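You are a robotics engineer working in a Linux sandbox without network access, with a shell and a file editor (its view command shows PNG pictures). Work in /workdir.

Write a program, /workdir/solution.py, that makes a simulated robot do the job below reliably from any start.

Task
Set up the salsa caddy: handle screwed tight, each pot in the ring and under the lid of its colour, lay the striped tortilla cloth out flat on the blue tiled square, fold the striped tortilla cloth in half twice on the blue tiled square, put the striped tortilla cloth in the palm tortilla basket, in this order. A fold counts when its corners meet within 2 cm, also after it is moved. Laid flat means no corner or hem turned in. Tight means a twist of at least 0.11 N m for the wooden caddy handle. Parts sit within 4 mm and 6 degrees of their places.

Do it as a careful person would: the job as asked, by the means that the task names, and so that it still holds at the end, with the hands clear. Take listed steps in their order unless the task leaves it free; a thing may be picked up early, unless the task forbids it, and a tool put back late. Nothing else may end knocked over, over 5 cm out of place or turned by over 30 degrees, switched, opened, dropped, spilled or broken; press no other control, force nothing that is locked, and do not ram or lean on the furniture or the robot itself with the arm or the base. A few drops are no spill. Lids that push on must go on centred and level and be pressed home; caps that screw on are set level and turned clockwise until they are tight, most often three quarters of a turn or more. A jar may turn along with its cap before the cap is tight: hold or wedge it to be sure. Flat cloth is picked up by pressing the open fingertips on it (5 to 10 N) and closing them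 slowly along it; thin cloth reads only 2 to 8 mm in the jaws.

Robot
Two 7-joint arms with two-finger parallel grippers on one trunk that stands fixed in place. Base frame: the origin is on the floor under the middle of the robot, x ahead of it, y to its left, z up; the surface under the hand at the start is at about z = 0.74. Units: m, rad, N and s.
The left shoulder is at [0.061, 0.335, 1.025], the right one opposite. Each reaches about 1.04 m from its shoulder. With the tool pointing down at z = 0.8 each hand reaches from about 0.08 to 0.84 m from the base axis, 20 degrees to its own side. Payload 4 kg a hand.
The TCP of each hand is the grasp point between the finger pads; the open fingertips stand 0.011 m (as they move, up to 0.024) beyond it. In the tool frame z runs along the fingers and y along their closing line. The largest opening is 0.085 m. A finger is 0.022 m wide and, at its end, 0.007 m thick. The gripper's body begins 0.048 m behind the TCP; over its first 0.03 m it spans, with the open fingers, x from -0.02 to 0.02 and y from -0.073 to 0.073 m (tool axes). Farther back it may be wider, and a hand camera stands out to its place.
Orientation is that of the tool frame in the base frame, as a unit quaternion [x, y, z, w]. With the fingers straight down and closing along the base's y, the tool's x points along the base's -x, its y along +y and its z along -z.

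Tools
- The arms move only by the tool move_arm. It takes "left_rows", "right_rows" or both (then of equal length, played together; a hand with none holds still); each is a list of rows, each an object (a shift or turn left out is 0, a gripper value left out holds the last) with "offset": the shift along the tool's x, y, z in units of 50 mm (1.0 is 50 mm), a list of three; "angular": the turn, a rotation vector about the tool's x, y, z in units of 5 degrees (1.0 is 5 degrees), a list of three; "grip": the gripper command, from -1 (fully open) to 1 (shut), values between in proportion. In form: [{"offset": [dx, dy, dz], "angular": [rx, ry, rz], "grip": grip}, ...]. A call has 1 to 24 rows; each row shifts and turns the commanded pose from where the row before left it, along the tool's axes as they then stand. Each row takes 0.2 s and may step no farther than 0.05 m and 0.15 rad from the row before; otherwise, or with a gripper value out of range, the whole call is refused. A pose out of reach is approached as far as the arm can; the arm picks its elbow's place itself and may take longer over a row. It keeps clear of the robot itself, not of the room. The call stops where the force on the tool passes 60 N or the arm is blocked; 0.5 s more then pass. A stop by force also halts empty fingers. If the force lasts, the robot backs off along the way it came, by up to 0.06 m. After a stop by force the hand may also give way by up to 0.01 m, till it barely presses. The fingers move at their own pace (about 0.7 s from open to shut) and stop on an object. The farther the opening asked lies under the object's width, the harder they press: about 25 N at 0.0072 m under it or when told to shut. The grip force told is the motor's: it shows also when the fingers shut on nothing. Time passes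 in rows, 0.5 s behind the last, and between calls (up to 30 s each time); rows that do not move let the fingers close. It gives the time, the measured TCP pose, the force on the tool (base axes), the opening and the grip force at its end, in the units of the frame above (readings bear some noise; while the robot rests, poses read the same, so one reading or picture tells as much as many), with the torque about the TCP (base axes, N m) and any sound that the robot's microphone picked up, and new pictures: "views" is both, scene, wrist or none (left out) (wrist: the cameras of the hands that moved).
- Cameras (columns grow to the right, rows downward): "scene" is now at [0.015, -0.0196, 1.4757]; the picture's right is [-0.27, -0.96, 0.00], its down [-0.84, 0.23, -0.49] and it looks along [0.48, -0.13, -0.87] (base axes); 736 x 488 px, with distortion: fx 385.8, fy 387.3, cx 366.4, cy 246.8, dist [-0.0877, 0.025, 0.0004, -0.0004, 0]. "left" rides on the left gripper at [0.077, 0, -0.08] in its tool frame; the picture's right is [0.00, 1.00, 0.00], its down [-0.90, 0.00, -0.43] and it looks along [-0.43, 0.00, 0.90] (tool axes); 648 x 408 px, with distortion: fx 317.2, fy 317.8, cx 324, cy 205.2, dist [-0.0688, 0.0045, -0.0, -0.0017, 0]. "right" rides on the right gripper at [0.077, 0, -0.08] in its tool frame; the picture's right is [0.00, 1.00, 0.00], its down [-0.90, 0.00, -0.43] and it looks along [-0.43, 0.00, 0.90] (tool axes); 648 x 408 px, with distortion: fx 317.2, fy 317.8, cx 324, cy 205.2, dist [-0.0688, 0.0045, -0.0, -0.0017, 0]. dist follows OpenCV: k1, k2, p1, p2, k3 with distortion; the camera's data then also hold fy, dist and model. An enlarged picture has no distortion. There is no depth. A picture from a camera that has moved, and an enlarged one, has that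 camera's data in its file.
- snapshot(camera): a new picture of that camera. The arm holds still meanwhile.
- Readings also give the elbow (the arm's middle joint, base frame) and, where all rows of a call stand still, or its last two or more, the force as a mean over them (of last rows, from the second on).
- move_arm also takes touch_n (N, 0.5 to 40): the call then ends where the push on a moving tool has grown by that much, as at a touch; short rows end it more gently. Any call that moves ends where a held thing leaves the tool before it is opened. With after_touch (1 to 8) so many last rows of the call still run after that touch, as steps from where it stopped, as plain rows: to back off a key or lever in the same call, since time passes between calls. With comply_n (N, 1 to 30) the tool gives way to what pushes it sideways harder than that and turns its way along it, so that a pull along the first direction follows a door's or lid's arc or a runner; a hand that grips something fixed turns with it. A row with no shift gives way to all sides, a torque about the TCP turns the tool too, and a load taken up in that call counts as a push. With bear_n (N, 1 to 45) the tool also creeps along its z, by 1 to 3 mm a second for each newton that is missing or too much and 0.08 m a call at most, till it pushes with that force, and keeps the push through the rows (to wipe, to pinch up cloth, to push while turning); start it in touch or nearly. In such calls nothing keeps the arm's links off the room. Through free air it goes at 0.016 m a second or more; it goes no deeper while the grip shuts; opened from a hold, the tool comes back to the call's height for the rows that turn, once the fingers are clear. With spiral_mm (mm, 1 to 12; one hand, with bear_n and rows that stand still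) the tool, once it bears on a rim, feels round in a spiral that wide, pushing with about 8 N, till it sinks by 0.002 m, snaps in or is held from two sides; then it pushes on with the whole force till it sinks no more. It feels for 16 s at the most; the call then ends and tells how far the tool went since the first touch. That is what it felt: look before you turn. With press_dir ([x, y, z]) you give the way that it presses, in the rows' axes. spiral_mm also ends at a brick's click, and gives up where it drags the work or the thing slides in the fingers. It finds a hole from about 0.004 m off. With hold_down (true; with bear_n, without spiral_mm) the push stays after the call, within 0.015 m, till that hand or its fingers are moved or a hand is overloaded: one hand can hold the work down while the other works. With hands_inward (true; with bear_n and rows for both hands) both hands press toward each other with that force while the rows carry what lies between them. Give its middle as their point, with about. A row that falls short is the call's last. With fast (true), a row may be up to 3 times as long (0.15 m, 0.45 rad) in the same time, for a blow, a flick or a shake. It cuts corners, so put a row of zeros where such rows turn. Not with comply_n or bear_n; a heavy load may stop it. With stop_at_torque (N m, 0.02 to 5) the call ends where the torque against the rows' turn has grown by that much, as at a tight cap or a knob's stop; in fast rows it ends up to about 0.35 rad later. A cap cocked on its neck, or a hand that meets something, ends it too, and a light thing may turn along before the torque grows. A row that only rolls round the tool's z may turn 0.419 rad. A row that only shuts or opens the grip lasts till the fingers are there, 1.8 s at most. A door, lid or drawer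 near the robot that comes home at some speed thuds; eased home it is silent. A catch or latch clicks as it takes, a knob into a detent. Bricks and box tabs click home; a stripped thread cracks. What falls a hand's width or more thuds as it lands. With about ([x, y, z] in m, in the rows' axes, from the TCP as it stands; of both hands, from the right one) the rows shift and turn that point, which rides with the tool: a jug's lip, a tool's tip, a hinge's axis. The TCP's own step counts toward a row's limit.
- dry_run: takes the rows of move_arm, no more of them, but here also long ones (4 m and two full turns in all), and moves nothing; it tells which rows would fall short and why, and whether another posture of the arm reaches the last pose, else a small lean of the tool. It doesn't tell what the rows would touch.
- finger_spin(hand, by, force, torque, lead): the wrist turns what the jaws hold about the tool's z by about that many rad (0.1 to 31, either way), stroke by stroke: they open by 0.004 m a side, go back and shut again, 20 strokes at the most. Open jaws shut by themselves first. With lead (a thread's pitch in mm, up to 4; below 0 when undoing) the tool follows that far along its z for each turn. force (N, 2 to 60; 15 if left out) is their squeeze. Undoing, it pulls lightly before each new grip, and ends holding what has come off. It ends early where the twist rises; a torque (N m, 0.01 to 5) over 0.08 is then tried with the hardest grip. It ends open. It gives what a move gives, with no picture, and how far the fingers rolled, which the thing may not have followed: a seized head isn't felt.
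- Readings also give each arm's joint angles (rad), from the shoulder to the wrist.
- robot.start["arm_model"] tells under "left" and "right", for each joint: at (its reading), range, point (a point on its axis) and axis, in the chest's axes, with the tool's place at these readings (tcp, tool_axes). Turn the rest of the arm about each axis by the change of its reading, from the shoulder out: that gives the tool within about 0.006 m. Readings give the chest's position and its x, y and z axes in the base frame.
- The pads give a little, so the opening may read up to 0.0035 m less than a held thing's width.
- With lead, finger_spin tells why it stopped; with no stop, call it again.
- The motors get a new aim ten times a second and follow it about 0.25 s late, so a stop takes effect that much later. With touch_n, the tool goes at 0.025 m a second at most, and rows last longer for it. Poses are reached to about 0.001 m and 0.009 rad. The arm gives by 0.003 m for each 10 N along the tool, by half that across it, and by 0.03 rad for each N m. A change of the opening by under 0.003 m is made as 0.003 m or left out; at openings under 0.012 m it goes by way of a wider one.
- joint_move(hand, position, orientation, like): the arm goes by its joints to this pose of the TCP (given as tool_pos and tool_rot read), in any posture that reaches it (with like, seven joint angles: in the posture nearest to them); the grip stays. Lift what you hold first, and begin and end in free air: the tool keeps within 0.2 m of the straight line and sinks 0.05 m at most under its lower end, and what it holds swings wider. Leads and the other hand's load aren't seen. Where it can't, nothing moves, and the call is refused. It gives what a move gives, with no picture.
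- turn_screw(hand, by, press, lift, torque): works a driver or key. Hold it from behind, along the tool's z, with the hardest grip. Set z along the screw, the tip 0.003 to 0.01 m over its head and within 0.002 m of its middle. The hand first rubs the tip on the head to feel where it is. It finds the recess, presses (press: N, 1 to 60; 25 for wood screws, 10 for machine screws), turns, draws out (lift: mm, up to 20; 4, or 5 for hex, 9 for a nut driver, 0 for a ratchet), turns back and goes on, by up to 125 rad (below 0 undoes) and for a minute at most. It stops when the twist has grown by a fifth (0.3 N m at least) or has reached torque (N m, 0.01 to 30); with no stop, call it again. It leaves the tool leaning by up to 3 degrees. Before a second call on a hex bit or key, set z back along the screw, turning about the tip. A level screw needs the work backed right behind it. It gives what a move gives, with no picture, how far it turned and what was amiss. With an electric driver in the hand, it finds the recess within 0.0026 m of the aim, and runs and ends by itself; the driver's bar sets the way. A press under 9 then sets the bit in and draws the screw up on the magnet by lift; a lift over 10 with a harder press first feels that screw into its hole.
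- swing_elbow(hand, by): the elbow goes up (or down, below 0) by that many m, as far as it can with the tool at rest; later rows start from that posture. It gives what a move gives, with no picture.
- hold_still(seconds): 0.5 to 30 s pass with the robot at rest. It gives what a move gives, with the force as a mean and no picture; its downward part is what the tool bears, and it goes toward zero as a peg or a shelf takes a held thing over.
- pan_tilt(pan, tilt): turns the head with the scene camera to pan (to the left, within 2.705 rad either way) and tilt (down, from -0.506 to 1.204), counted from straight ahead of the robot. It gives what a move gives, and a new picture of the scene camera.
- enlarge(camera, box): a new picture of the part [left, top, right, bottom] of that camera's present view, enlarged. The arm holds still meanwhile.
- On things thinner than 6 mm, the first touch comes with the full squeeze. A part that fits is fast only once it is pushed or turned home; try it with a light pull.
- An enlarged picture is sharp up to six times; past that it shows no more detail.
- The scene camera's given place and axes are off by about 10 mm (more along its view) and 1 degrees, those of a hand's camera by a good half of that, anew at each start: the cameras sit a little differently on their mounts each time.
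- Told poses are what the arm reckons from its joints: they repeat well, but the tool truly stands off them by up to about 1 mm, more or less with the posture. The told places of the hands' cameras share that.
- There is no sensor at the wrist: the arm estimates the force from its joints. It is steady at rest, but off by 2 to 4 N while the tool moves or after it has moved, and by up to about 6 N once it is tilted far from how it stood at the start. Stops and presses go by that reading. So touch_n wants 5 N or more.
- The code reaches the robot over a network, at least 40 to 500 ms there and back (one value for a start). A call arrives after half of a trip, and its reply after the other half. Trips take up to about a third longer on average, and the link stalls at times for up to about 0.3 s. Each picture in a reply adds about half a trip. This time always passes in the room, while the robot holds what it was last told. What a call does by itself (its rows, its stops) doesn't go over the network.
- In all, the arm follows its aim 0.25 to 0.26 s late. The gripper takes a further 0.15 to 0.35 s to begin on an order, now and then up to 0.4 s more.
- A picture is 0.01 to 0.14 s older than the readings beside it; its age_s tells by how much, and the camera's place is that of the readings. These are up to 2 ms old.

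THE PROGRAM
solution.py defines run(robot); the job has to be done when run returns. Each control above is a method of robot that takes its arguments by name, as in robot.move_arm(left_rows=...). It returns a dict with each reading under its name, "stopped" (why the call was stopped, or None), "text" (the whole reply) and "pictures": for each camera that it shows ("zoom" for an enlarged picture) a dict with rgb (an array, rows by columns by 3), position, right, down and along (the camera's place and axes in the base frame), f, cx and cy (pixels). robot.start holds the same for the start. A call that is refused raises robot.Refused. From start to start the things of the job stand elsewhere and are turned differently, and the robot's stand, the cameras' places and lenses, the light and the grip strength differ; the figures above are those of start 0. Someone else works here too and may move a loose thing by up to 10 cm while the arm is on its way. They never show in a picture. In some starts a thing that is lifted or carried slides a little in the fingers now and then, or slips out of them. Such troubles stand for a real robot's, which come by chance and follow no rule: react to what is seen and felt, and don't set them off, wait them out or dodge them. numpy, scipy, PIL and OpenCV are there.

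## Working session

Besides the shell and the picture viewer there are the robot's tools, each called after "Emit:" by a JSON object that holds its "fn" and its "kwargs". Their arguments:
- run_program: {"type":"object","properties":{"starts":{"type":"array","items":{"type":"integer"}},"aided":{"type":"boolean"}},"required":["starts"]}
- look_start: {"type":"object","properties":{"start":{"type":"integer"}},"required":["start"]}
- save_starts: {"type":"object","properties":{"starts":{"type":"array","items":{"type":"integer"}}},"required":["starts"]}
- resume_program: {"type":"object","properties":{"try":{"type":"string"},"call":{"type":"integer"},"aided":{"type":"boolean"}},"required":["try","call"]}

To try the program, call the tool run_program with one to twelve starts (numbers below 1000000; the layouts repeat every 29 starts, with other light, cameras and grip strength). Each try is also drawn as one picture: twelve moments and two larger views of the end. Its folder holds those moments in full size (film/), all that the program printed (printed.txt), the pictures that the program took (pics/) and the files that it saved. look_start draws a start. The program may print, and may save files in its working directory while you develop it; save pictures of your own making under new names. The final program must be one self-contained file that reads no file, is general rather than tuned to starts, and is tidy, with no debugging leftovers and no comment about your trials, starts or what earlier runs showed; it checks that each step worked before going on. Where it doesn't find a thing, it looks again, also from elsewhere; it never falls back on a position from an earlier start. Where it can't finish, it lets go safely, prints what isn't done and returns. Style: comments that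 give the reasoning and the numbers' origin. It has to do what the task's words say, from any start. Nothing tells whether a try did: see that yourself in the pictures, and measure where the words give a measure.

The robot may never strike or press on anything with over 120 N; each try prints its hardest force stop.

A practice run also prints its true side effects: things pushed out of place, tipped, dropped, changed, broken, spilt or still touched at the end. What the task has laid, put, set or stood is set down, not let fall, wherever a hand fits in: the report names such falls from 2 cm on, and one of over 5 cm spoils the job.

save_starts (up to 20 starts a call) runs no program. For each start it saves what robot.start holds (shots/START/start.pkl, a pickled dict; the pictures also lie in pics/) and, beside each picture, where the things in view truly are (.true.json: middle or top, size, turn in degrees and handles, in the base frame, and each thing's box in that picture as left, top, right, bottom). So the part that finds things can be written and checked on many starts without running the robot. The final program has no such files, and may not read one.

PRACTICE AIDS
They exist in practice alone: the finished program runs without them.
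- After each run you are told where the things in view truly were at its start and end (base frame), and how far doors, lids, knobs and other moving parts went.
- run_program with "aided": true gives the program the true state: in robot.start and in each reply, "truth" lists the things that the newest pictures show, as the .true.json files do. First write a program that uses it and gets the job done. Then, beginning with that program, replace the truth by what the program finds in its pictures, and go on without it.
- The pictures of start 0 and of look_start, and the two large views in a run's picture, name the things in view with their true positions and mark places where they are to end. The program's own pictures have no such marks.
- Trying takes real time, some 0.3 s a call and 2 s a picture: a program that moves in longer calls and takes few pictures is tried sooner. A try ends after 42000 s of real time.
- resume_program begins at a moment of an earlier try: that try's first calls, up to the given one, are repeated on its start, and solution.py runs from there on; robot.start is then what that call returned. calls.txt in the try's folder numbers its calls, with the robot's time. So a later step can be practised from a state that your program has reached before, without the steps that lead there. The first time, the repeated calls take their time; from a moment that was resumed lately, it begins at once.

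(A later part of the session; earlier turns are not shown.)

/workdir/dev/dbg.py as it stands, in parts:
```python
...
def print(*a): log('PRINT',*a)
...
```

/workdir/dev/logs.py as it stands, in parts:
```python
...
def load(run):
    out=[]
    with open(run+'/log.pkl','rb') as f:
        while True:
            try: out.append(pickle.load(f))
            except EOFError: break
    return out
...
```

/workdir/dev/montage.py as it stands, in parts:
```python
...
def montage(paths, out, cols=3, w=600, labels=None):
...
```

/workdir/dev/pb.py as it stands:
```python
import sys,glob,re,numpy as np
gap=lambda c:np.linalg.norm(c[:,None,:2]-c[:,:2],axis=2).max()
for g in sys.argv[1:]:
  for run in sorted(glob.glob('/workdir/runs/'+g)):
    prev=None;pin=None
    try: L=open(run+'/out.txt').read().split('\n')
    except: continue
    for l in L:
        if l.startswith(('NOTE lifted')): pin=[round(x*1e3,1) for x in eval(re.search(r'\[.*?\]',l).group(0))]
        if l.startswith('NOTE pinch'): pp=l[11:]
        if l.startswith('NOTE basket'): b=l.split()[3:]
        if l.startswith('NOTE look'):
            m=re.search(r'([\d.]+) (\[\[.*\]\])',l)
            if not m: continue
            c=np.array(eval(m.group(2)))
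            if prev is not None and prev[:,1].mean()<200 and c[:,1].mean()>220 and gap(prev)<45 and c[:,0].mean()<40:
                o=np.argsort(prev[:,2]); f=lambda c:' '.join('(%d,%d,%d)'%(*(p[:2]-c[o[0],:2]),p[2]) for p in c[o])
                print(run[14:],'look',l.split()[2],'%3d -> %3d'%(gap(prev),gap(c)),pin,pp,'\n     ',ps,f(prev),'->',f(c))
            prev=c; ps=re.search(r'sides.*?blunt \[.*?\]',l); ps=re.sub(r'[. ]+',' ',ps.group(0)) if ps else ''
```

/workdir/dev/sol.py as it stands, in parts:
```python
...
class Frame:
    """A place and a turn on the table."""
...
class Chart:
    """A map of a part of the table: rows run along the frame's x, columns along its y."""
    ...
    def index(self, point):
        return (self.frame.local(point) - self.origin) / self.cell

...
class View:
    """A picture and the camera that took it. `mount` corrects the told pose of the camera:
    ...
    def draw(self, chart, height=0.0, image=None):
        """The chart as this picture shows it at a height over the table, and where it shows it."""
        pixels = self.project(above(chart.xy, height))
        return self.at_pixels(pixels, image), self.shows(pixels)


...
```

```bash
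cd /workdir/dev; ls -t [a-z][0-9]*.py | head -60 | tr '\n' ' '; for f in a1 a2 a3 a4 a5 v3 v4 v6; do echo "=== $f"; cat $f.py | cut -c1-220; done
```

```text
a5.py f2.py a4.py a3.py f1.py a2.py a1.py v6.py x1.py z7.py v5.py e87.py v4.py e2.py w8.py e1.py w7.py w6.py v3.py v2.py z8.py e3.py v1.py w5.py w4.py w3.py w2.py w1.py t2.py c0.py z18.py t1.py z17.py z16.py z15.py z14.py z13.py z12.py y5.py y7.py y3.py y4.py y6.py z11.py z10.py z8r.py z9.py z6.py z5.py z4.py z1.py z3.py z2.py y2.py y1.py x3.py x2.py === a1
PEEK=True
INS,FORCE,OP=0.014,8,0.04
def jaws(rig): note('jaws',*['%.1f/%.0f'%(rig.opening(h)*1e3,rig.state[h+'_finger_force']) for h in HANDS])
def squeeze(rig,hands,**o):
    for back in (0.0035,0.005,0.007):
        weak=[h for h in hands if rig.state[h+'_finger_force']<30]
        if not weak: return
        with contextlib.suppress(Slipped):
            rig.move(Leg(dict.fromkeys(weak),opening=back,rows=2),Leg(dict.fromkeys(weak),opening=0,rows=3),**o)
        jaws(rig)
def run(robot):
    rig,sq=resumed(robot)
    try:
        c=ClothJob(rig,sq,np.array(TRUTH['stone caddy base']['centre'][:2]))
        sheet=c.look(); c.look_at_basket(); note_sheet(c,sheet)
        left,right=sheet.corners[[0,1]].mean(axis=0),sheet.corners[[2,3]].mean(axis=0)
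        start=station(left+INS*unit(right-left),right+0.016*unit(left-right))
        route=stations(c.spot,start[3]-0.001,FOLD_OVER_EDGE)
        pair=Pair(rig,c.blocks,[start,route[0],altered(route[-1],height=0.05)])
        pair.come_down(OP); peek(rig)
        pair.pinch(start,FORCE); peek(rig)
        squeeze(rig,HANDS); peek(rig)
        for h in (0.02,0.06):
            pair.glide([altered(start,height=h)]); jaws(rig); peek(rig)
        pair.lift(route[0][4],route[0]); jaws(rig); peek(rig)
        pair.glide(route[1:],0.1); jaws(rig)
        pair.let_go(0.022); note('act','F2')
        note_sheet(c,c.look())
    except Exception: log(_tb.format_exc())
    o=own(); log('NOTE act END %.0f'%(1e3*np.linalg.norm(o[:,None]-o,axis=2).max()))
=== a2
PEEK=True
INS,FORCE,OP=0.014,8,0.044
def jaws(rig): note('jaws',*['%.1f/%.0f'%(rig.opening(h)*1e3,rig.state[h+'_finger_force']) for h in HANDS])
def run(robot):
    rig,sq=resumed(robot)
    try:
        c=ClothJob(rig,sq,np.array(TRUTH['stone caddy base']['centre'][:2]))
        sheet=c.look(); c.look_at_basket(); note_sheet(c,sheet)
        left,right=sheet.corners[[0,1]].mean(axis=0),sheet.corners[[2,3]].mean(axis=0)
        start=station(left+INS*unit(right-left),right+0.016*unit(left-right))
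        route=stations(c.spot,start[3]-0.001,FOLD_OVER_EDGE)
        pair=Pair(rig,c.blocks,[start,route[0],altered(route[-1],height=0.05)])
        pair.come_down(OP)
        press(rig,HANDS,FORCE); peek(rig)
        still=dict.fromkeys(HANDS)
        for a,b in ((44,36),(36,28),(28,20),(20,12)):
            rig.move(Leg(still,opening=(a/1e3,b/1e3),rows=2),bear_n=FORCE); jaws(rig); peek(rig)
        with contextlib.suppress(Slipped):
            rig.move(Leg({h:rig.shifted(h,UP*0.002) for h in HANDS}))
        jaws(rig); peek(rig)
        with contextlib.suppress(Slipped):
            rig.move(Leg(still,opening=0,rows=2))
        jaws(rig); peek(rig)
        pair.lift(route[0][4],route[0]); jaws(rig); peek(rig)
        pair.glide(route[1:],0.1); jaws(rig)
        pair.let_go(0.022); note('act','F2')
        note_sheet(c,c.look())
    except Exception: log(_tb.format_exc())
    o=own(); log('NOTE act END %.0f'%(1e3*np.linalg.norm(o[:,None]-o,axis=2).max()))
=== a3
PEEK=True
INS,FORCE,OP,RISE=0.018,6,0.072,0.012
STAGES=((72,60),(60,44),(44,28))
def jaws(rig): note('jaws',*['%.1f/%.0f'%(rig.opening(h)*1e3,rig.state[h+'_finger_force']) for h in HANDS])
def run(robot):
    rig,sq=resumed(robot)
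    try:
        c=ClothJob(rig,sq,np.array(TRUTH['stone caddy base']['centre'][:2]))
        sheet=c.look(); c.look_at_basket(); note_sheet(c,sheet)
        left,right=sheet.corners[[0,1]].mean(axis=0),sheet.corners[[2,3]].mean(axis=0)
        start=station(left+INS*unit(right-left),right+0.016*unit(left-right))
        route=stations(c.spot,start[3]-0.001,FOLD_OVER_EDGE)
        pair=Pair(rig,c.blocks,[start,route[0],altered(route[-1],height=0.05)])
        pair.come_down(OP)
        press(rig,HANDS,FORCE); peek(rig)
        still=dict.fromkeys(HANDS)
        for a,b in STAGES:
            rig.move(Leg(still,opening=(a/1e3,b/1e3),rows=(a-b)//4),bear_n=FORCE); jaws(rig); peek(rig)
        rig.move(Leg({h:rig.shifted(h,UP*RISE) for h in HANDS},rows=2))
        jaws(rig); peek(rig)
        with contextlib.suppress(Slipped):
            rig.move(*(Leg({h:rig.shifted(h,UP*r) for h in HANDS},opening=o,rows=n) for r,o,n in ((0.001,(0.028,0.005),5),(0.0015,None,2),(0.003,0,4))))
        jaws(rig); peek(rig)
        pair.lift(route[0][4],route[0]); jaws(rig); peek(rig)
        pair.glide(route[1:],0.1); jaws(rig)
        pair.let_go(0.022); note('act','F2')
        note_sheet(c,c.look())
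    except Exception: log(_tb.format_exc())
    o=own(); log('NOTE act END %.0f'%(1e3*np.linalg.norm(o[:,None]-o,axis=2).max()))
=== a4
PEEK=True
def run(robot):
    rig,sq=resumed(robot)
    try:
        c=ClothJob(rig,sq,np.array(TRUTH['stone caddy base']['centre'][:2]))
        sheet=c.look(); c.look_at_basket(); note_sheet(c,sheet)
        if sheet.open>.4:
            c.fold_second(sheet,0); note('act','F2'); sheet=c.look(); note_sheet(c,sheet)
        if c.lies_with(sheet,2,.005):
            c.put_away(sheet,0); note('act','F3'); note('inb',c.lies_in_basket())
    except Exception: log(_tb.format_exc())
    o=own(); log('NOTE act END %.0f'%(1e3*np.linalg.norm(o[:,None]-o,axis=2).max()))
=== a5
PEEK=True
_h=[0]
def hanging(pair):
    _h[0]+=1
    if _h[0]>1: return
    rig=pair.rig
    rig.call('hold_still',seconds=10); note('act','waited'); peek(rig)
    base={h:rig.shifted(h,0*UP) for h in HANDS}
    at=lambda d,z=0:{h:(base[h][0]+[0,d-SIDE[h]*(pair.place[3]/2-np.sqrt((pair.place[3]/2)**2-z*z)),SIDE[h]*z+abs(z)],base[h][1]) for h in HANDS}
    rig.move(*[Leg(at(d),0.24) for d in (.02,-.02,.02,-.02,.015,-.01,.005,0)],Leg(dict.fromkeys(HANDS),rows=5)); note('act','shaken'); peek(rig)
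    rig.move(Leg(at(0,.04),.1),Leg(dict.fromkeys(HANDS),rows=3)); note('act','tilted'); peek(rig)
    rig.move(Leg(at(0,0),.1),Leg(dict.fromkeys(HANDS),rows=3)); note('act','level'); peek(rig)
def run(robot):
    rig,sq=resumed(robot)
    try:
        c=ClothJob(rig,sq,np.array(TRUTH['stone caddy base']['centre'][:2]))
        sheet=c.look(); c.look_at_basket(); note_sheet(c,sheet)
        c.stretch(sheet,set()); sheet=c.look(); note_sheet(c,sheet)
        c.flatten=lambda:sheet
        c.do(); log('NOTE DONE')
    except Exception: log(_tb.format_exc())
    o=own(); log('NOTE act END %.0f'%(1e3*np.linalg.norm(o[:,None]-o,axis=2).max()))
=== v3
PEEK=True
def run(robot):
    rig,sq=resumed(robot)
    try:
        c=ClothJob(rig,sq,np.array(TRUTH['stone caddy base']['centre'][:2]))
        s=c.look(); c.look_at_basket(); note_sheet(c,s)
        c.fold_second(s); s=c.look(); note_sheet(c,s); log('ST ok',c.lies_with(s,2))
        c.put_away(s); c.look(); log('ST in',c.lies_in_basket())
    except Exception: log(_tb.format_exc())
    o=own(); log('ST real %.0f'%(_time.time()-_t0),np.linalg.norm(o[:,None]-o,axis=2).max())
=== v4
PEEK=True
def run(robot):
    rig,sq=resumed(robot)
    try:
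        c=ClothJob(rig,sq,np.array(TRUTH['stone caddy base']['centre'][:2]))
        s=c.look(); c.look_at_basket(); note_sheet(c,s)
        c.fold_second(s); s=c.look(); note_sheet(c,s); log('ST ok',c.lies_with(s,2))
        cd=c.carry_doubled
        c.carry_doubled=lambda st,fr,pa,*a:cd(st,c.spot,LAY_QUARTER,*a)
        c.put_away(s); s=c.look(); note_sheet(c,s); log('ST ok',c.lies_with(s,2))
        c.carry_doubled=cd
        c.put_away(s); log('ST in',c.lies_in_basket())
    except Exception: log(_tb.format_exc())
    o=own(); log('ST real %.0f'%(_time.time()-_t0),np.linalg.norm(o[:,None]-o,axis=2).max())
=== v6
_cd=Pair.come_down
def _dcd(self,*a):
    _cd(self,*a); peek(self.rig)
Pair.come_down=_dcd
```

```bash
cd /workdir/dev; python3 pb.py '0*' '10[0-3]*' | grep -v '^  ' | cut -c1-110
```

```text
019_start17 look 11  39 ->  26 [3.3, 3.7] [0.0037, 0.0041] [30.8, 8.0] 
019_start37 look 12  25 ->  27 [2.4, 2.7] [0.0027, 0.0027] [4.0, 25.8] 
019_start43 look 10   9 ->   7 [3.2, 2.4] [0.0032, 0.0024] [34.6, 34.8] 
019_start45 look 9  14 ->   6 [3.0, 2.7] [0.003, 0.003] [20.1, 19.5] 
019_start46 look 9  11 ->   9 [4.9, 2.3] [0.0049, 0.0023] [7.6, 28.8] 
027_start47 look 7  15 ->   7 [3.2, 2.4] [0.0032, 0.0024] [36.1, 36.0] 
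028_start60 look 16  18 ->   8 [3.6, 2.3] [0.0036, 0.0029] [27.2, 23.8] 
028_start65 look 16  29 ->  23 [2.0, 3.2] [0.0036, 0.0032] [3.5, 19.8] 
028_start72 look 11  21 ->  20 [2.8, 2.8] [0.0032, 0.0028] [26.0, 25.3] 
028_start73 look 12  16 ->   3 [3.7, 2.4] [0.0037, 0.0027] [30.2, 30.1] 
028_start85 look 15  19 ->   5 [3.6, 2.9] [0.0036, 0.0032] [19.5, 19.5] 
066_start100 look 9  13 ->   7 [4.4, 2.3] [0.0048, 0.0023] [10.1, 45.1] 
066_start90 look 12  13 ->   8 [3.2, 2.5] [0.0036, 0.0025] [28.3, 41.4] 
066_start91 look 21  27 ->  74 [1.9, 4.0] [0.0036, 0.0043] [2.9, 6.4] 
066_start97 look 12  18 ->   5 [3.2, 2.4] [0.0036, 0.0024] [44.0, 44.0] 
066_start99 look 9  12 ->   5 [4.2, 2.7] [0.0046, 0.003] [20.9, 20.8] 
078_start132 look 4   7 ->   7 [3.2, 3.6] [0.0036, 0.0036] [19.8, 14.4] 
079_start181 look 20  28 ->   4 [2.4, 2.4] [0.0024, 0.0024] [17.0, 37.9] 
085_start130 look 4  17 ->  73 [2.0, 2.4] [0.002, 0.0024] [24.7, 44.7] 
091_start130 look 4  22 ->  39 [6.5, 8.2] [0.0082, 0.0085] [38.9, 23.4] 
092_start130 look 5   7 ->   9 [2.7, 2.4] [0.0027, 0.0082] [44.3, 21.2] 
093_start186 look 9  10 ->  28 [3.2, 3.8] [0.0032, 0.0045] [7.9, 10.5] 
093_start193 look 11   5 ->   9 [3.6, 1.9] [0.0041, 0.0036] [8.6, 6.7] 
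093_start194 look 14  18 ->  44 [2.9, 1.9] [0.0029, 0.0019] [18.6, 15.7] 
093_start197 look 10   8 ->  23 [2.9, 2.9] [0.0048, 0.0029] [5.6, 19.2] 
103_start130 look 5  10 ->  72 [2.0, 3.1] [0.0024, 0.0031] [13.2, 19.7] 
```

```bash
cd /workdir/dev; sed -n 1,22p src_066/60_cloth.py; sed -n '/# ---- folding/,$p' src_066/60_cloth.py; sed -n '/^def press/,/^def check_hold/p' src_066/55_grip.py
```

```text
# ---------------------------------------------------------------- the cloth's steps

# Ways of laying hanging cloth down, as (x from where its middle is to lie, height of the fingertips).
# They begin at a shallow slope, so that the lower hem is dragged into trailing, and go on at
# 45 degrees, at which the cloth neither slides nor piles up.
LAY_WHOLE = [(-0.18, 0.258), (-0.09, 0.218), (0.058, 0.055), (0.088, 0.025), (0.076, 0.004)]
LAY_HALF = [(-0.17, 0.175), (-0.16, 0.14), (-0.03, 0.1), (0.05, 0.017), (0.06, 0.008)]
# Into the basket the packet is drawn over the near rim, which keeps all four layers trailing.
LAY_IN_BASKET = [(-0.115, 0.2), (-0.115, 0.145), (-0.025, 0.095), (0.057, 0.022), (0.066, 0.013)]
SHAPES = [(CLOTH, CLOTH), (CLOTH, CLOTH / 2), (CLOTH / 2, CLOTH / 2)]       # after 0, 1 and 2 folds


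class ClothJob:
    """Spreads the cloth on the square, folds it twice and puts it in the basket."""

    def __init__(self, rig, square, caddy_centre):
        self.rig, self.square = rig, square
        self.stand_back()
        self.beside = [Block(Frame(caddy_centre), 2 * radius, radius, height)       # base with pots, knobs, handle
                       for radius, height in ((BASE_RADIUS, 0.065), (0.073, 0.085), (0.015, 0.143))]
        self.beside += find_board(rig.zoom(square.world((-0.08, -0.3)), 0.22), square)
        # The cloth has 0.027 m to spare on each side of the square; use them to leave the fingers room.
    # ---- folding

    def carry_doubled(self, start, frame, path, shift=(0, 0)):
        """Pinch the cloth at a station, let it hang from there, and lay it down about the frame's middle."""
        route = stations(frame, start[3], path)
        pair = Pair(self.rig, self.blocks, [start, route[0], altered(route[-1], height=0.05)])
        pair.come_down()
        caught = pair.pinch(start + [*shift, 0, 0, 0, 0], 8)
        peek(self.rig)
        if caught:
            pair.lift(route[0][4], route[0])
            peek(self.rig)
            pair.glide(route[1:], 0.1)
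            check_hold(self.rig, HANDS)
            pair.let_go(0.022)
        else:
            pair.slide(pair.place, opening=(0.004, PINCH), rows=6)
            pair.leave()

    def fold_first(self, sheet):
        """A pinch holds the cloth doubled, so a hem that is carried over comes down turned in.
        Instead the cloth is pinched on the line of the fold: its halves then hang side by side,
        and are laid down together."""
        far, near = sheet.corners[[0, 3]].mean(axis=0), sheet.corners[[1, 2]].mean(axis=0)
        inset = 0.02 * unit(near - far)
        self.carry_doubled(station(far + inset, near - inset), Frame(self.spot.centre, self.spot.yaw - np.pi / 2), LAY_HALF)

    def fold_second(self, sheet):
        """The left side is the open one, where both layers must be well in the pinch."""
        left, right = sheet.corners[[0, 1]].mean(axis=0), sheet.corners[[2, 3]].mean(axis=0)
        across = unit(right - left)
        self.carry_doubled(station(left + 0.026 * across, right - 0.016 * across), self.spot, LAY_HALF)

    def put_away(self, sheet):
        """Take the packet by its last fold. The inner fingers stay in place while the outer ones
        push the fold up against them, so that the layers don't slide on each other."""
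        self.look_at_basket()
        left, _, _, right = sheet.corners
        across = unit(left - right)
        start = station(left - 0.022 * across, right + 0.018 * across)
        start[:2] -= 0.003 * toward(start[2])
        self.carry_doubled(start, self.basket.frame, LAY_IN_BASKET, -0.017 * toward(start[2]))

    def do(self):
        """The three steps. A missed pinch leaves the cloth as it was, and is tried again."""
        try:
            sheet = self.flatten()
            for folds, step in enumerate((self.fold_first, self.fold_second, self.put_away)):
                if not self.lies_with(sheet, folds):
                    raise Trouble(f"the corners do not meet after fold {folds}")
                for _ in range(3):
                    step(sheet)
                    sheet = self.look()
                    note_sheet(self, sheet)
                    if not self.lies_with(sheet, folds):
                        break
            if not self.lies_in_basket():
                raise Trouble("the cloth is not seen folded in the basket")
        except Trouble:
            self.recover()
            raise


def press(rig, hands, force=7):
    """Bear on the table with the fingertips; the push takes a second or two to build up."""
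    for _ in range(5):
        rig.move(Leg(dict.fromkeys(hands), rows=4), bear_n=force)
        if min(rig.force(hand)[2] for hand in hands) > force - 2:
            return


def level_with(rig, poses):
    """The poses, at the height at which the hands now bear on the table."""
    return {hand: (np.append(pos[:2], rig.pos(hand)[2]), rot) for hand, (pos, rot) in poses.items()}


def pinch(rig, goals, force=7):
    """Press on the cloth and close slowly along it, while the hands slide to their goals.
    Returns whether every hand has got some of it."""
    hands = list(goals)
    press(rig, hands, force)
    goals = level_with(rig, goals)
    for _ in range(3):
        width = max(rig.opening(hand) for hand in hands)
        try:
            rig.move(Leg(goals, opening=(width, 0), rows=width / 0.0041 + 0.1), Leg(dict.fromkeys(hands), rows=2),
                     bear_n=force)
            break
        except Slipped:     # a heap that gives way between the fingers is reported so too
            pass
    note("pinch", [rig.opening(hand) for hand in hands], [rig.state[hand + "_finger_force"] for hand in hands])
    return min(rig.opening(hand) for hand in hands) > HELD


def check_hold(rig, hands):
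```

```bash
cd /workdir/dev; python3 pb.py '019*' '02[78]*' '066*' '07*' '08*' '09*' | cut -c1-170 | paste - - | sed 's/ \+/ /g; s/_start/:/' | awk '{print}' | cut -c1-230
```

```text
019:17 look 11 39 -> 26 [3.3, 3.7] [0.0037, 0.0041] [30.8, 8.0] 	 sides [151 144 153 149 ] blunt [5 4 3 3 ] (0,0,1) (29,-15,1) (-6,1,12) (-8,0,14) -> (0,0,6) (14,-23,6) (0,-1,11) (-1,-1,13)
019:37 look 12 25 -> 27 [2.4, 2.7] [0.0027, 0.0027] [4.0, 25.8] 	 sides [146 143 154 148 ] blunt [ 4 10 6 4 ] (0,0,1) (13,-1,7) (-12,-7,19) (-5,1,24) -> (0,0,6) (14,11,7) (0,-5,13) (17,17,14)
019:43 look 10 9 -> 7 [3.2, 2.4] [0.0032, 0.0024] [34.6, 34.8] 	 sides [151 152 153 152 ] blunt [2 5 5 5 ] (0,0,1) (-3,-7,1) (-9,-3,8) (-2,-4,10) -> (0,0,6) (0,-1,7) (0,0,16) (7,-3,18)
019:45 look 9 14 -> 6 [3.0, 2.7] [0.003, 0.003] [20.1, 19.5] 	 sides [152 147 154 148 ] blunt [4 4 2 4 ] (0,0,1) (10,-4,1) (-3,-4,6) (-4,-3,8) -> (0,0,9) (1,-6,7) (1,-6,16) (1,-4,17)
019:46 look 9 11 -> 9 [4.9, 2.3] [0.0049, 0.0023] [7.6, 28.8] 	 sides [153 152 154 152 ] blunt [3 5 6 3 ] (0,0,1) (-9,-3,1) (-10,-5,1) (-10,-4,2) -> (0,0,7) (-2,9,6) (-2,5,7) (0,6,8)
027:47 look 7 15 -> 7 [3.2, 2.4] [0.0032, 0.0024] [36.1, 36.0] 	 sides [156 145 152 146 ] blunt [4 6 6 3 ] (0,0,1) (-9,-2,1) (-14,0,5) (-14,-7,7) -> (0,0,6) (-2,2,6) (-5,2,11) (-5,-5,12)
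028:60 look 16 18 -> 8 [3.6, 2.3] [0.0036, 0.0029] [27.2, 23.8] 	 sides [153 149 157 146 ] blunt [3 7 7 4 ] (0,0,1) (-12,-9,1) (-17,-6,1) (-9,-5,3) -> (0,0,6) (-1,-2,6) (-2,-4,7) (-4,-7,10)
028:65 look 16 29 -> 23 [2.0, 3.2] [0.0036, 0.0032] [3.5, 19.8] 	 sides [154 154 152 143 ] blunt [ 2 11 9 4 ] (0,0,1) (23,11,1) (-2,-2,10) (-5,3,10) -> (0,0,6) (13,12,6) (4,-4,20) (13,18,7)
028:72 look 11 21 -> 20 [2.8, 2.8] [0.0032, 0.0028] [26.0, 25.3] 	 sides [153 153 155 141 ] blunt [ 2 9 10 5 ] (0,0,1) (-9,-8,1) (-10,-1,1) (7,6,2) -> (0,0,6) (0,-2,6) (-1,1,7) (17,9,8)
028:73 look 12 16 -> 3 [3.7, 2.4] [0.0037, 0.0027] [30.2, 30.1] 	 sides [155 149 154 146 ] blunt [2 6 7 4 ] (0,0,1) (-12,-9,1) (-16,-2,1) (-12,-2,4) -> (0,0,6) (0,0,7) (-3,2,8) (-1,-1,10)
028:85 look 15 19 -> 5 [3.6, 2.9] [0.0036, 0.0032] [19.5, 19.5] 	 sides [157 148 155 146 ] blunt [4 7 9 5 ] (0,0,1) (-12,-8,1) (-16,-11,2) (-13,-6,4) -> (0,0,6) (-1,2,6) (-1,-3,8) (-3,-1,10)
066:100 look 9 13 -> 7 [4.4, 2.3] [0.0048, 0.0023] [10.1, 45.1] 	 sides [153 149 152 147 ] blunt [4 4 7 3 ] (0,0,1) (-11,-3,1) (-12,-1,2) (-13,-3,4) -> (0,0,6) (-4,-2,6) (-6,-4,7) (-6,-5,9)
066:90 look 12 13 -> 8 [3.2, 2.5] [0.0036, 0.0025] [28.3, 41.4] 	 sides [151 150 155 148 ] blunt [6 4 5 5 ] (0,0,1) (-9,-4,4) (-13,-2,5) (-11,-4,6) -> (0,0,6) (-6,1,7) (-7,5,11) (-7,2,12)
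066:91 look 21 27 -> 74 [1.9, 4.0] [0.0036, 0.0043] [2.9, 6.4] 	 sides [155 156 153 143 ] blunt [ 3 10 5 4 ] (0,0,1) (-9,-5,1) (17,3,2) (0,-5,2) -> (0,0,6) (30,58,7) (36,59,6) (9,-10,27)
066:97 look 12 18 -> 5 [3.2, 2.4] [0.0036, 0.0024] [44.0, 44.0] 	 sides [154 146 152 145 ] blunt [3 4 4 4 ] (0,0,1) (18,3,1) (5,-3,1) (6,-1,14) -> (0,0,8) (2,-1,6) (2,-1,7) (4,-4,21)
066:99 look 9 12 -> 5 [4.2, 2.7] [0.0046, 0.003] [20.9, 20.8] 	 sides [153 146 153 144 ] blunt [2 3 5 4 ] (0,0,1) (-5,2,2) (-10,8,2) (-7,7,5) -> (0,0,6) (-1,2,7) (-4,3,8) (-3,-1,9)
078:132 look 4 7 -> 7 [3.2, 3.6] [0.0036, 0.0036] [19.8, 14.4] 	 sides [151 149 153 147 ] blunt [4 2 3 5 ] (0,0,1) (-6,-4,1) (-6,2,1) (-4,-4,11) -> (0,0,6) (0,4,7) (-3,0,7) (3,-3,16)
079:181 look 20 28 -> 4 [2.4, 2.4] [0.0024, 0.0024] [17.0, 37.9] 	 sides [153 146 154 143 ] blunt [2 4 6 2 ] (0,0,0) (-22,13,3) (-25,13,4) (-24,12,5) -> (0,0,6) (0,4,9) (-3,1,10) (-2,0,11)
085:130 look 4 17 -> 73 [2.0, 2.4] [0.002, 0.0024] [24.7, 44.7] 	 sides [157 151 149 144 ] blunt [ 3 9 10 3 ] (0,0,1) (-10,-14,1) (-10,-7,1) (-4,-6,7) -> (0,0,6) (-9,-73,6) (-29,-58,6) (3,0,7)
091:130 look 4 22 -> 39 [6.5, 8.2] [0.0082, 0.0085] [38.9, 23.4] 	 sides [154 152 153 142 ] blunt [ 6 11 8 4 ] (0,0,1) (22,2,1) (1,-6,7) (14,6,9) -> (0,0,6) (9,-8,6) (3,-6,15) (30,23,8)
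092:130 look 5 7 -> 9 [2.7, 2.4] [0.0027, 0.0082] [44.3, 21.2] 	 sides [152 151 153 141 ] blunt [2 4 7 4 ] (0,0,1) (-7,1,2) (-6,2,3) (-7,1,10) -> (0,0,6) (-2,7,6) (-1,1,9) (-2,-2,15)
093:186 look 9 10 -> 28 [3.2, 3.8] [0.0032, 0.0045] [7.9, 10.5] 	 sides [153 152 148 140 ] blunt [3 9 4 3 ] (0,0,1) (-1,-7,1) (-8,-6,2) (-6,-2,8) -> (0,0,6) (-2,-5,6) (-4,-9,9) (0,-28,15)
093:193 look 11 5 -> 9 [3.6, 1.9] [0.0041, 0.0036] [8.6, 6.7] 	 sides [150 147 151 145 ] blunt [1 3 6 2 ] (0,0,1) (0,2,4) (-3,0,4) (-2,-3,4) -> (0,0,7) (0,1,10) (0,-5,10) (-2,-8,9)
093:194 look 14 18 -> 44 [2.9, 1.9] [0.0029, 0.0019] [18.6, 15.7] 	 sides [156 152 149 142 ] blunt [2 8 3 2 ] (0,0,1) (16,6,3) (1,-4,9) (4,0,13) -> (0,0,6) (-3,-22,6) (6,6,12) (26,12,15)
093:197 look 10 8 -> 23 [2.9, 2.9] [0.0048, 0.0029] [5.6, 19.2] 	 sides [154 145 148 144 ] blunt [4 4 4 5 ] (0,0,1) (3,-3,1) (-5,-3,8) (-2,0,8) -> (0,0,6) (0,-3,6) (0,-7,17) (13,12,9)
```

```bash
cd /workdir/dev; cat lz.py pz.py bv.py looks.py | cut -c1-240
```

```text
"""lz.py COLS SIZE RUNPREFIX start:look,.. : close crops round the cloth"""
from looks import *
cols,size=int(sys.argv[1]),int(sys.argv[2]); ims=[];L=[]
for a in sys.argv[4:]:
    s,ks=a.split(':'); run=glob.glob(f'/workdir/runs/{sys.argv[3]}_start{s}')[0]
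    c,y,m,T=pickle.load(open(run+'/cal.pkl','rb')); sq=Frame(c,y)
    for k in ks.split(','):
        if not os.path.exists(f'{run}/look{int(k):02d}.pkl'): continue
        tag,p,t=pickle.load(open(f'{run}/look{int(k):02d}.pkl','rb'))
        cam='left' if tag=='*' else 'scene'
        r=.11 if t['lies_open']<.3 else .19
        v=View(p,cam,m[cam]); ch=Chart(Frame(t['centre'],y),(-r,r),(-r,r),2*r/size)
        im=np.ascontiguousarray(np.clip(v.draw(ch,.008 if tag=='*' else .004)[0]*170,0,255).astype(np.uint8)[:size,:size,::-1][::-1,::-1])
        px=lambda q:tuple(size-1-int(round(a)) for a in ch.index(q)[::-1])
        for i,q in enumerate(t['own_corners']):
            col=(255,0,0); cv2.circle(im,px(q),2,col,1); cv2.putText(im,'%d'%round((q[2]-.74)*1e3),px(q),0,.4,col,1)
        ims.append(im); L.append(f"{s}:{k}")
montage(ims,'../view/a.png',cols,size,L)
"""pz.py run,.. : the two peeks of the last put-away"""
import sys,glob,re,cv2,numpy as np
from common import montage
ims=[];L=[]
for r in sys.argv[1:]:
    run=glob.glob('/workdir/runs/'+r.replace(':','_start'))[0]
    ps=sorted(glob.glob(run+'/pics/*_left.png'),key=lambda p:int(p.split('/')[-1].split('_')[0]))
    T=open(run+'/out.txt').read().split('\n'); snaps=[i for i,l in enumerate(T) if 'snapshot left' in l]
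    pk=[k for k,i in enumerate(snaps) if T[i+1].startswith('PEEK') and np.array(eval(T[i+1][5:]))[:,1].mean()>250]
    if not pk: continue
    k=pk[-1]-len(snaps)
    for p in (ps[k-1],ps[k]):
        im=cv2.imread(p)[90:330,204:444]; ims.append(cv2.resize(np.clip(im.astype(float)**.8*3.2,0,255).astype('uint8'),(400,400),interpolation=cv2.INTER_CUBIC)); L.append(r)
montage(ims,'../view/a.png',4,400,L)
from looks import *
ims=[];L=[]
for a in sys.argv[1:]:
    r,s,k=a.split(':'); run=f'/workdir/runs/{r}_start{s}'
    tag,p,t=pickle.load(open(f'{run}/look{int(k):02d}.pkl','rb')); c,y,m,T=pickle.load(open(run+'/cal.pkl','rb'))
    b=T['palm tortilla basket']; fr=Frame(b['centre'],np.radians((b['yaw']+45)%90-45))
    v=View(p,'left',m['left']); ch=Chart(fr,(-.14,.14),(-.14,.14),.0007)
    im=np.ascontiguousarray(np.clip(v.draw(ch,.01)[0]*170,0,255).astype(np.uint8)[:,:,::-1])
    s=Sheet(v,Chart(fr,(-.105,.105),(-.105,.105),.001),(),.01,fabric_on_weave)
    cv2.polylines(im,[np.int32(ch.index(s.edge)[:,::-1])],True,(0,255,0),1)
    for q in t['own_corners']: cv2.circle(im,tuple(int(round(a)) for a in ch.index(q)[::-1]),2,(255,0,0),1)
    ims.append(np.ascontiguousarray(im[:400,:400][::-1,::-1])); L.append(a)
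montage(ims,'../view/a.png',4,400,L)
from common import *
def tile(run,f,size=300):
    c,y,m,T=pickle.load(open(run+'/cal.pkl','rb')); sq=Frame(c,y)
    tag,p,t=pickle.load(open(f,'rb')); v=View(p,'scene',m['scene'])
    if tag.startswith('*'):
        im=p['rgb'][:,:,::-1]; w=im.shape[0]; x=(im.shape[1]-w)//2; return cv2.resize(im[:,x:x+w],(size,size),interpolation=cv2.INTER_AREA),tag
    ch=Chart(sq,(-.24,.26),(-.22,.28),.5/size); im=np.ascontiguousarray(np.clip(v.draw(ch,.003)[0]*180,0,255).astype(np.uint8)[:,:,::-1])
    for q in (t or {}).get('own_corners',()): cv2.circle(im,tuple(int(round(a)) for a in ch.index(q)[::-1]),3,(0,220,0),1)
    return np.ascontiguousarray(im[::-1,::-1]),tag
if __name__=='__main__':
    cols,size,which=int(sys.argv[1]),int(sys.argv[2]),sys.argv[3]; ims=[];L=[]
    for r in sys.argv[4:]:
      for run in sorted(glob.glob('/workdir/runs/'+r)):
        for f in sorted(glob.glob(run+'/look*.pkl')):
            im,tag=tile(run,f,size)
            if which=='all' or (which=='flat' and not tag.startswith('*')) or any(tag.startswith(w) for w in which.split(',')): ims.append(im); L.append(run.split('start')[-1]+':'+f[-6:-4]+tag)
    montage(ims,'../view/a.png',cols,size,L)
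```

```bash
cd /workdir/dev; cat > lq.py <<'E'
"""lq.py COLS SIZE run:start:look ... : close crops round the cloth"""
from looks import *
cols,size=int(sys.argv[1]),int(sys.argv[2]); ims=[];L=[]
for a in sys.argv[3:]:
    R,s,ks=a.split(':'); run=glob.glob(f'/workdir/runs/{R}_start{s}')[0]
    c,y,m,T=pickle.load(open(run+'/cal.pkl','rb')); sq=Frame(c,y)
    for k in ks.split(','):
        if not os.path.exists(f'{run}/look{int(k):02d}.pkl'): continue
        tag,p,t=pickle.load(open(f'{run}/look{int(k):02d}.pkl','rb'))
        cam='left' if tag=='*' else 'scene'
        r=.105 if t['lies_open']<.32 else .19
        v=View(p,cam,m[cam]); ch=Chart(Frame(t['centre'],y),(-r,r),(-r,r),2*r/size)
        im=np.ascontiguousarray(np.clip(v.draw(ch,.008 if tag=='*' else .004)[0]*170,0,255).astype(np.uint8)[:size,:size,::-1][::-1,::-1])
        px=lambda q:tuple(size-1-int(round(a)) for a in ch.index(q)[::-1])
        for i,q in enumerate(t['own_corners']):
            col=(255,0,0); cv2.circle(im,px(q),2,col,1)
        ims.append(im); L.append(f"{R}:{s}:{k}")
montage(ims,'../view/a.png',cols,size,L)
E
python3 lq.py 4 380 066:100:7 066:90:10 066:97:10 066:99:7 104:199:7 104:200:15 104:202:8 104:205:15 104:217:14 104:219:15 104:219:26 104:204:17; grep -h "NOTE look" ../runs/066_start100/out.txt | tail -4 | cut -c1-150
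```

```text
NOTE look 7 open 0.50 sides [294. 145. 294. 147.] blunt [4. 4. 5. 1.] 0.5 [[148, 72, 2], [152, 67, 1], [-146, 69, 1], [-144, 73, 2]]
NOTE look 8 open 0.26 sides [153. 149. 152. 147.] blunt [4. 4. 7. 3.] 0.27 [[-62, 78, 1], [-73, 75, 1], [-74, 77, 2], [-75, 75, 4]]
NOTE look 9 None 0.26 [[-147, 409, 6], [-151, 407, 6], [-153, 405, 7], [-153, 404, 9]]
NOTE look 10 open 0.26 sides [148. 150. 147. 147.] blunt [1. 4. 2. 4.] 0.26 [[-147, 409, 6], [-151, 407, 6], [-153, 405, 7], [-153, 404, 9]]
```

View /workdir/view/a.png

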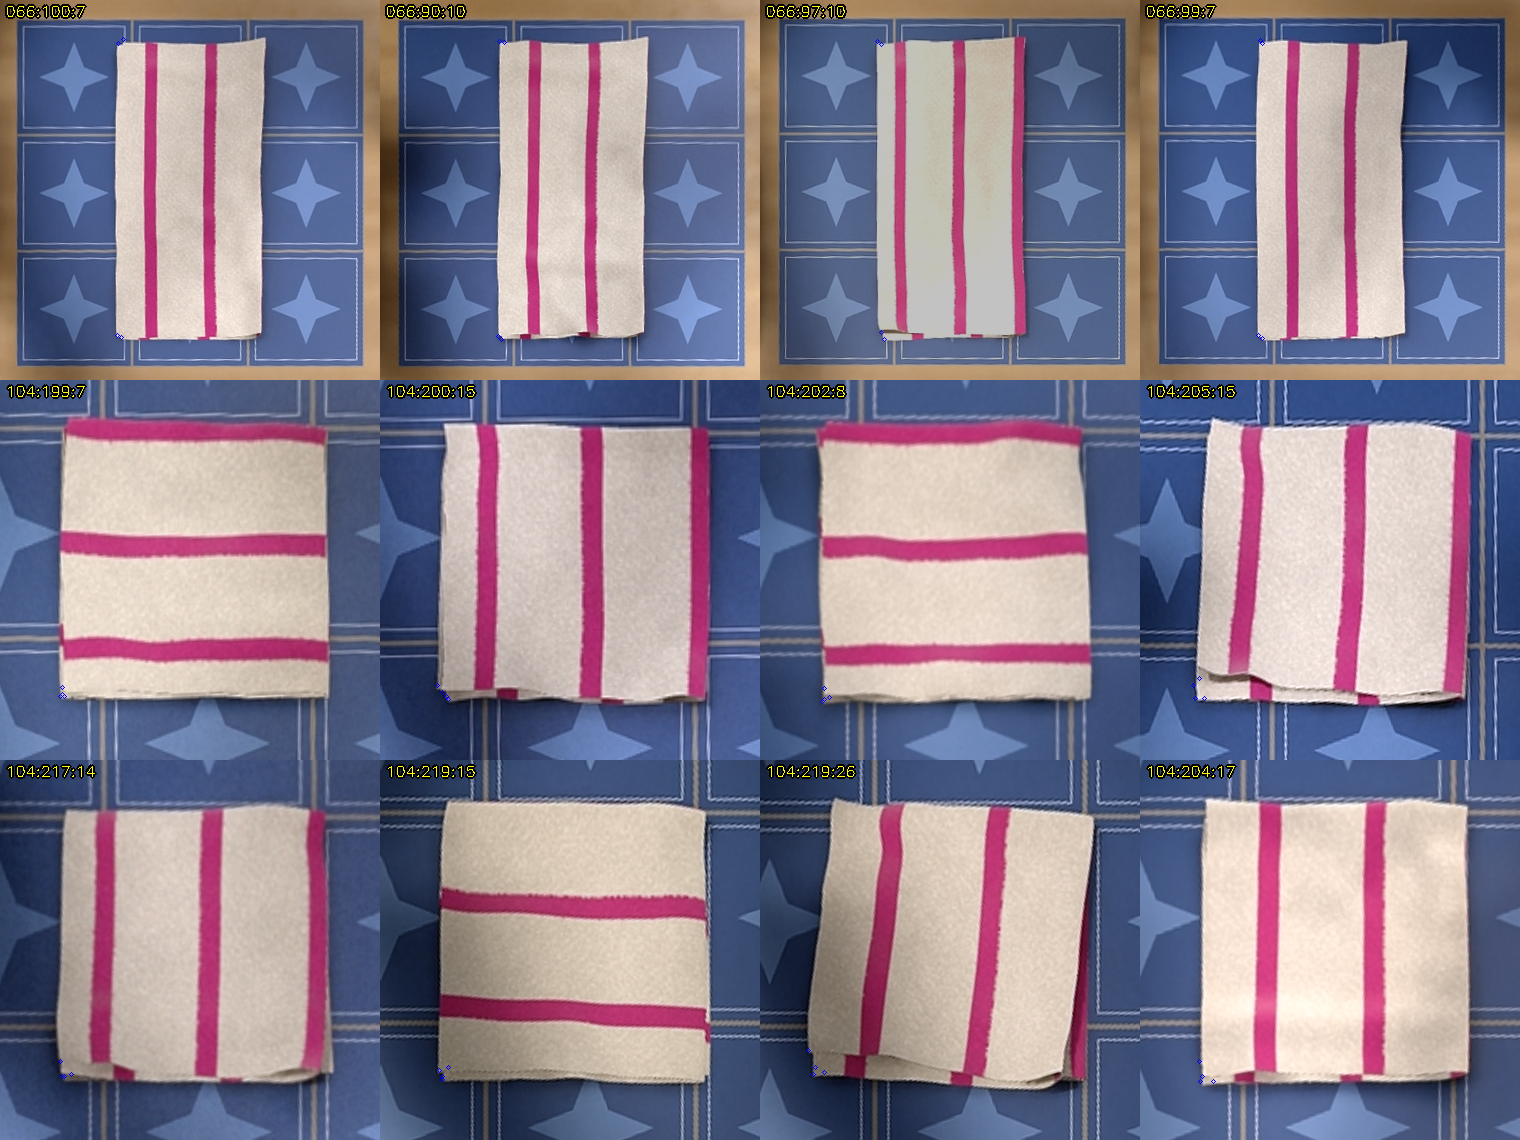

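```bash
cd /workdir/dev; python3 pz.py 066:100 066:90 066:97 066:99 104:199 104:200 104:202 104:205 104:217 104:219; for s in 066_start100 066_start90 066_start97 066_start99 104_start199 104_start200 104_start202 104_start205 104_start217 104_start219; do echo $s; grep PEEK ../runs/$s/out.txt | awk '{print}' | python3 -c "
import sys,numpy as np
L=[np.array(eval(l[5:])) for l in sys.stdin]
for a,b in zip(L,L[1:]):
    if b[:,1].mean()>250: print('   ',a.tolist(),b.tolist())
"; done
```

```text
066_start100
066_start90
066_start97
066_start99
104_start199
    [[-96, 86, 2], [-97, 79, 3], [-92, 81, 5], [-90, 86, 1]] [[-181, 421, 57], [-195, 403, 56], [-210, 420, 81], [-180, 422, 57]]
104_start200
    [[-101, 74, 2], [-90, 80, 9], [-92, 84, 1], [-98, 79, 1]] [[-172, 402, 65], [-188, 417, 82], [-151, 398, 65], [-172, 401, 62]]
104_start202
    [[-93, 80, 2], [-90, 77, 7], [-86, 85, 8], [-86, 79, 1]] [[-182, 399, 63], [-198, 392, 67], [-200, 395, 66], [-177, 387, 63]]
104_start205
    [[-95, 95, 3], [-71, 98, 17], [-88, 96, 1], [-94, 90, 1]] [[-213, 392, 43], [-229, 415, 87], [-202, 392, 47], [-210, 390, 43]]
104_start217
    [[-87, 81, 10], [-77, 82, 8], [-87, 81, 1], [-86, 77, 8]] [[-209, 385, 48], [-196, 400, 78], [-183, 377, 43], [-205, 376, 51]]
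104_start219
    [[-62, 100, 1], [-86, 79, 1], [-92, 81, 2], [-90, 82, 3]] [[-180, 397, 107], [-188, 366, 51], [-192, 376, 48], [-202, 372, 51]]
    [[-84, 86, 1], [-87, 81, 1], [-88, 88, 2], [-72, 89, 2]] [[-191, 387, 60], [-195, 381, 61], [-204, 386, 60], [-202, 388, 87]]
```

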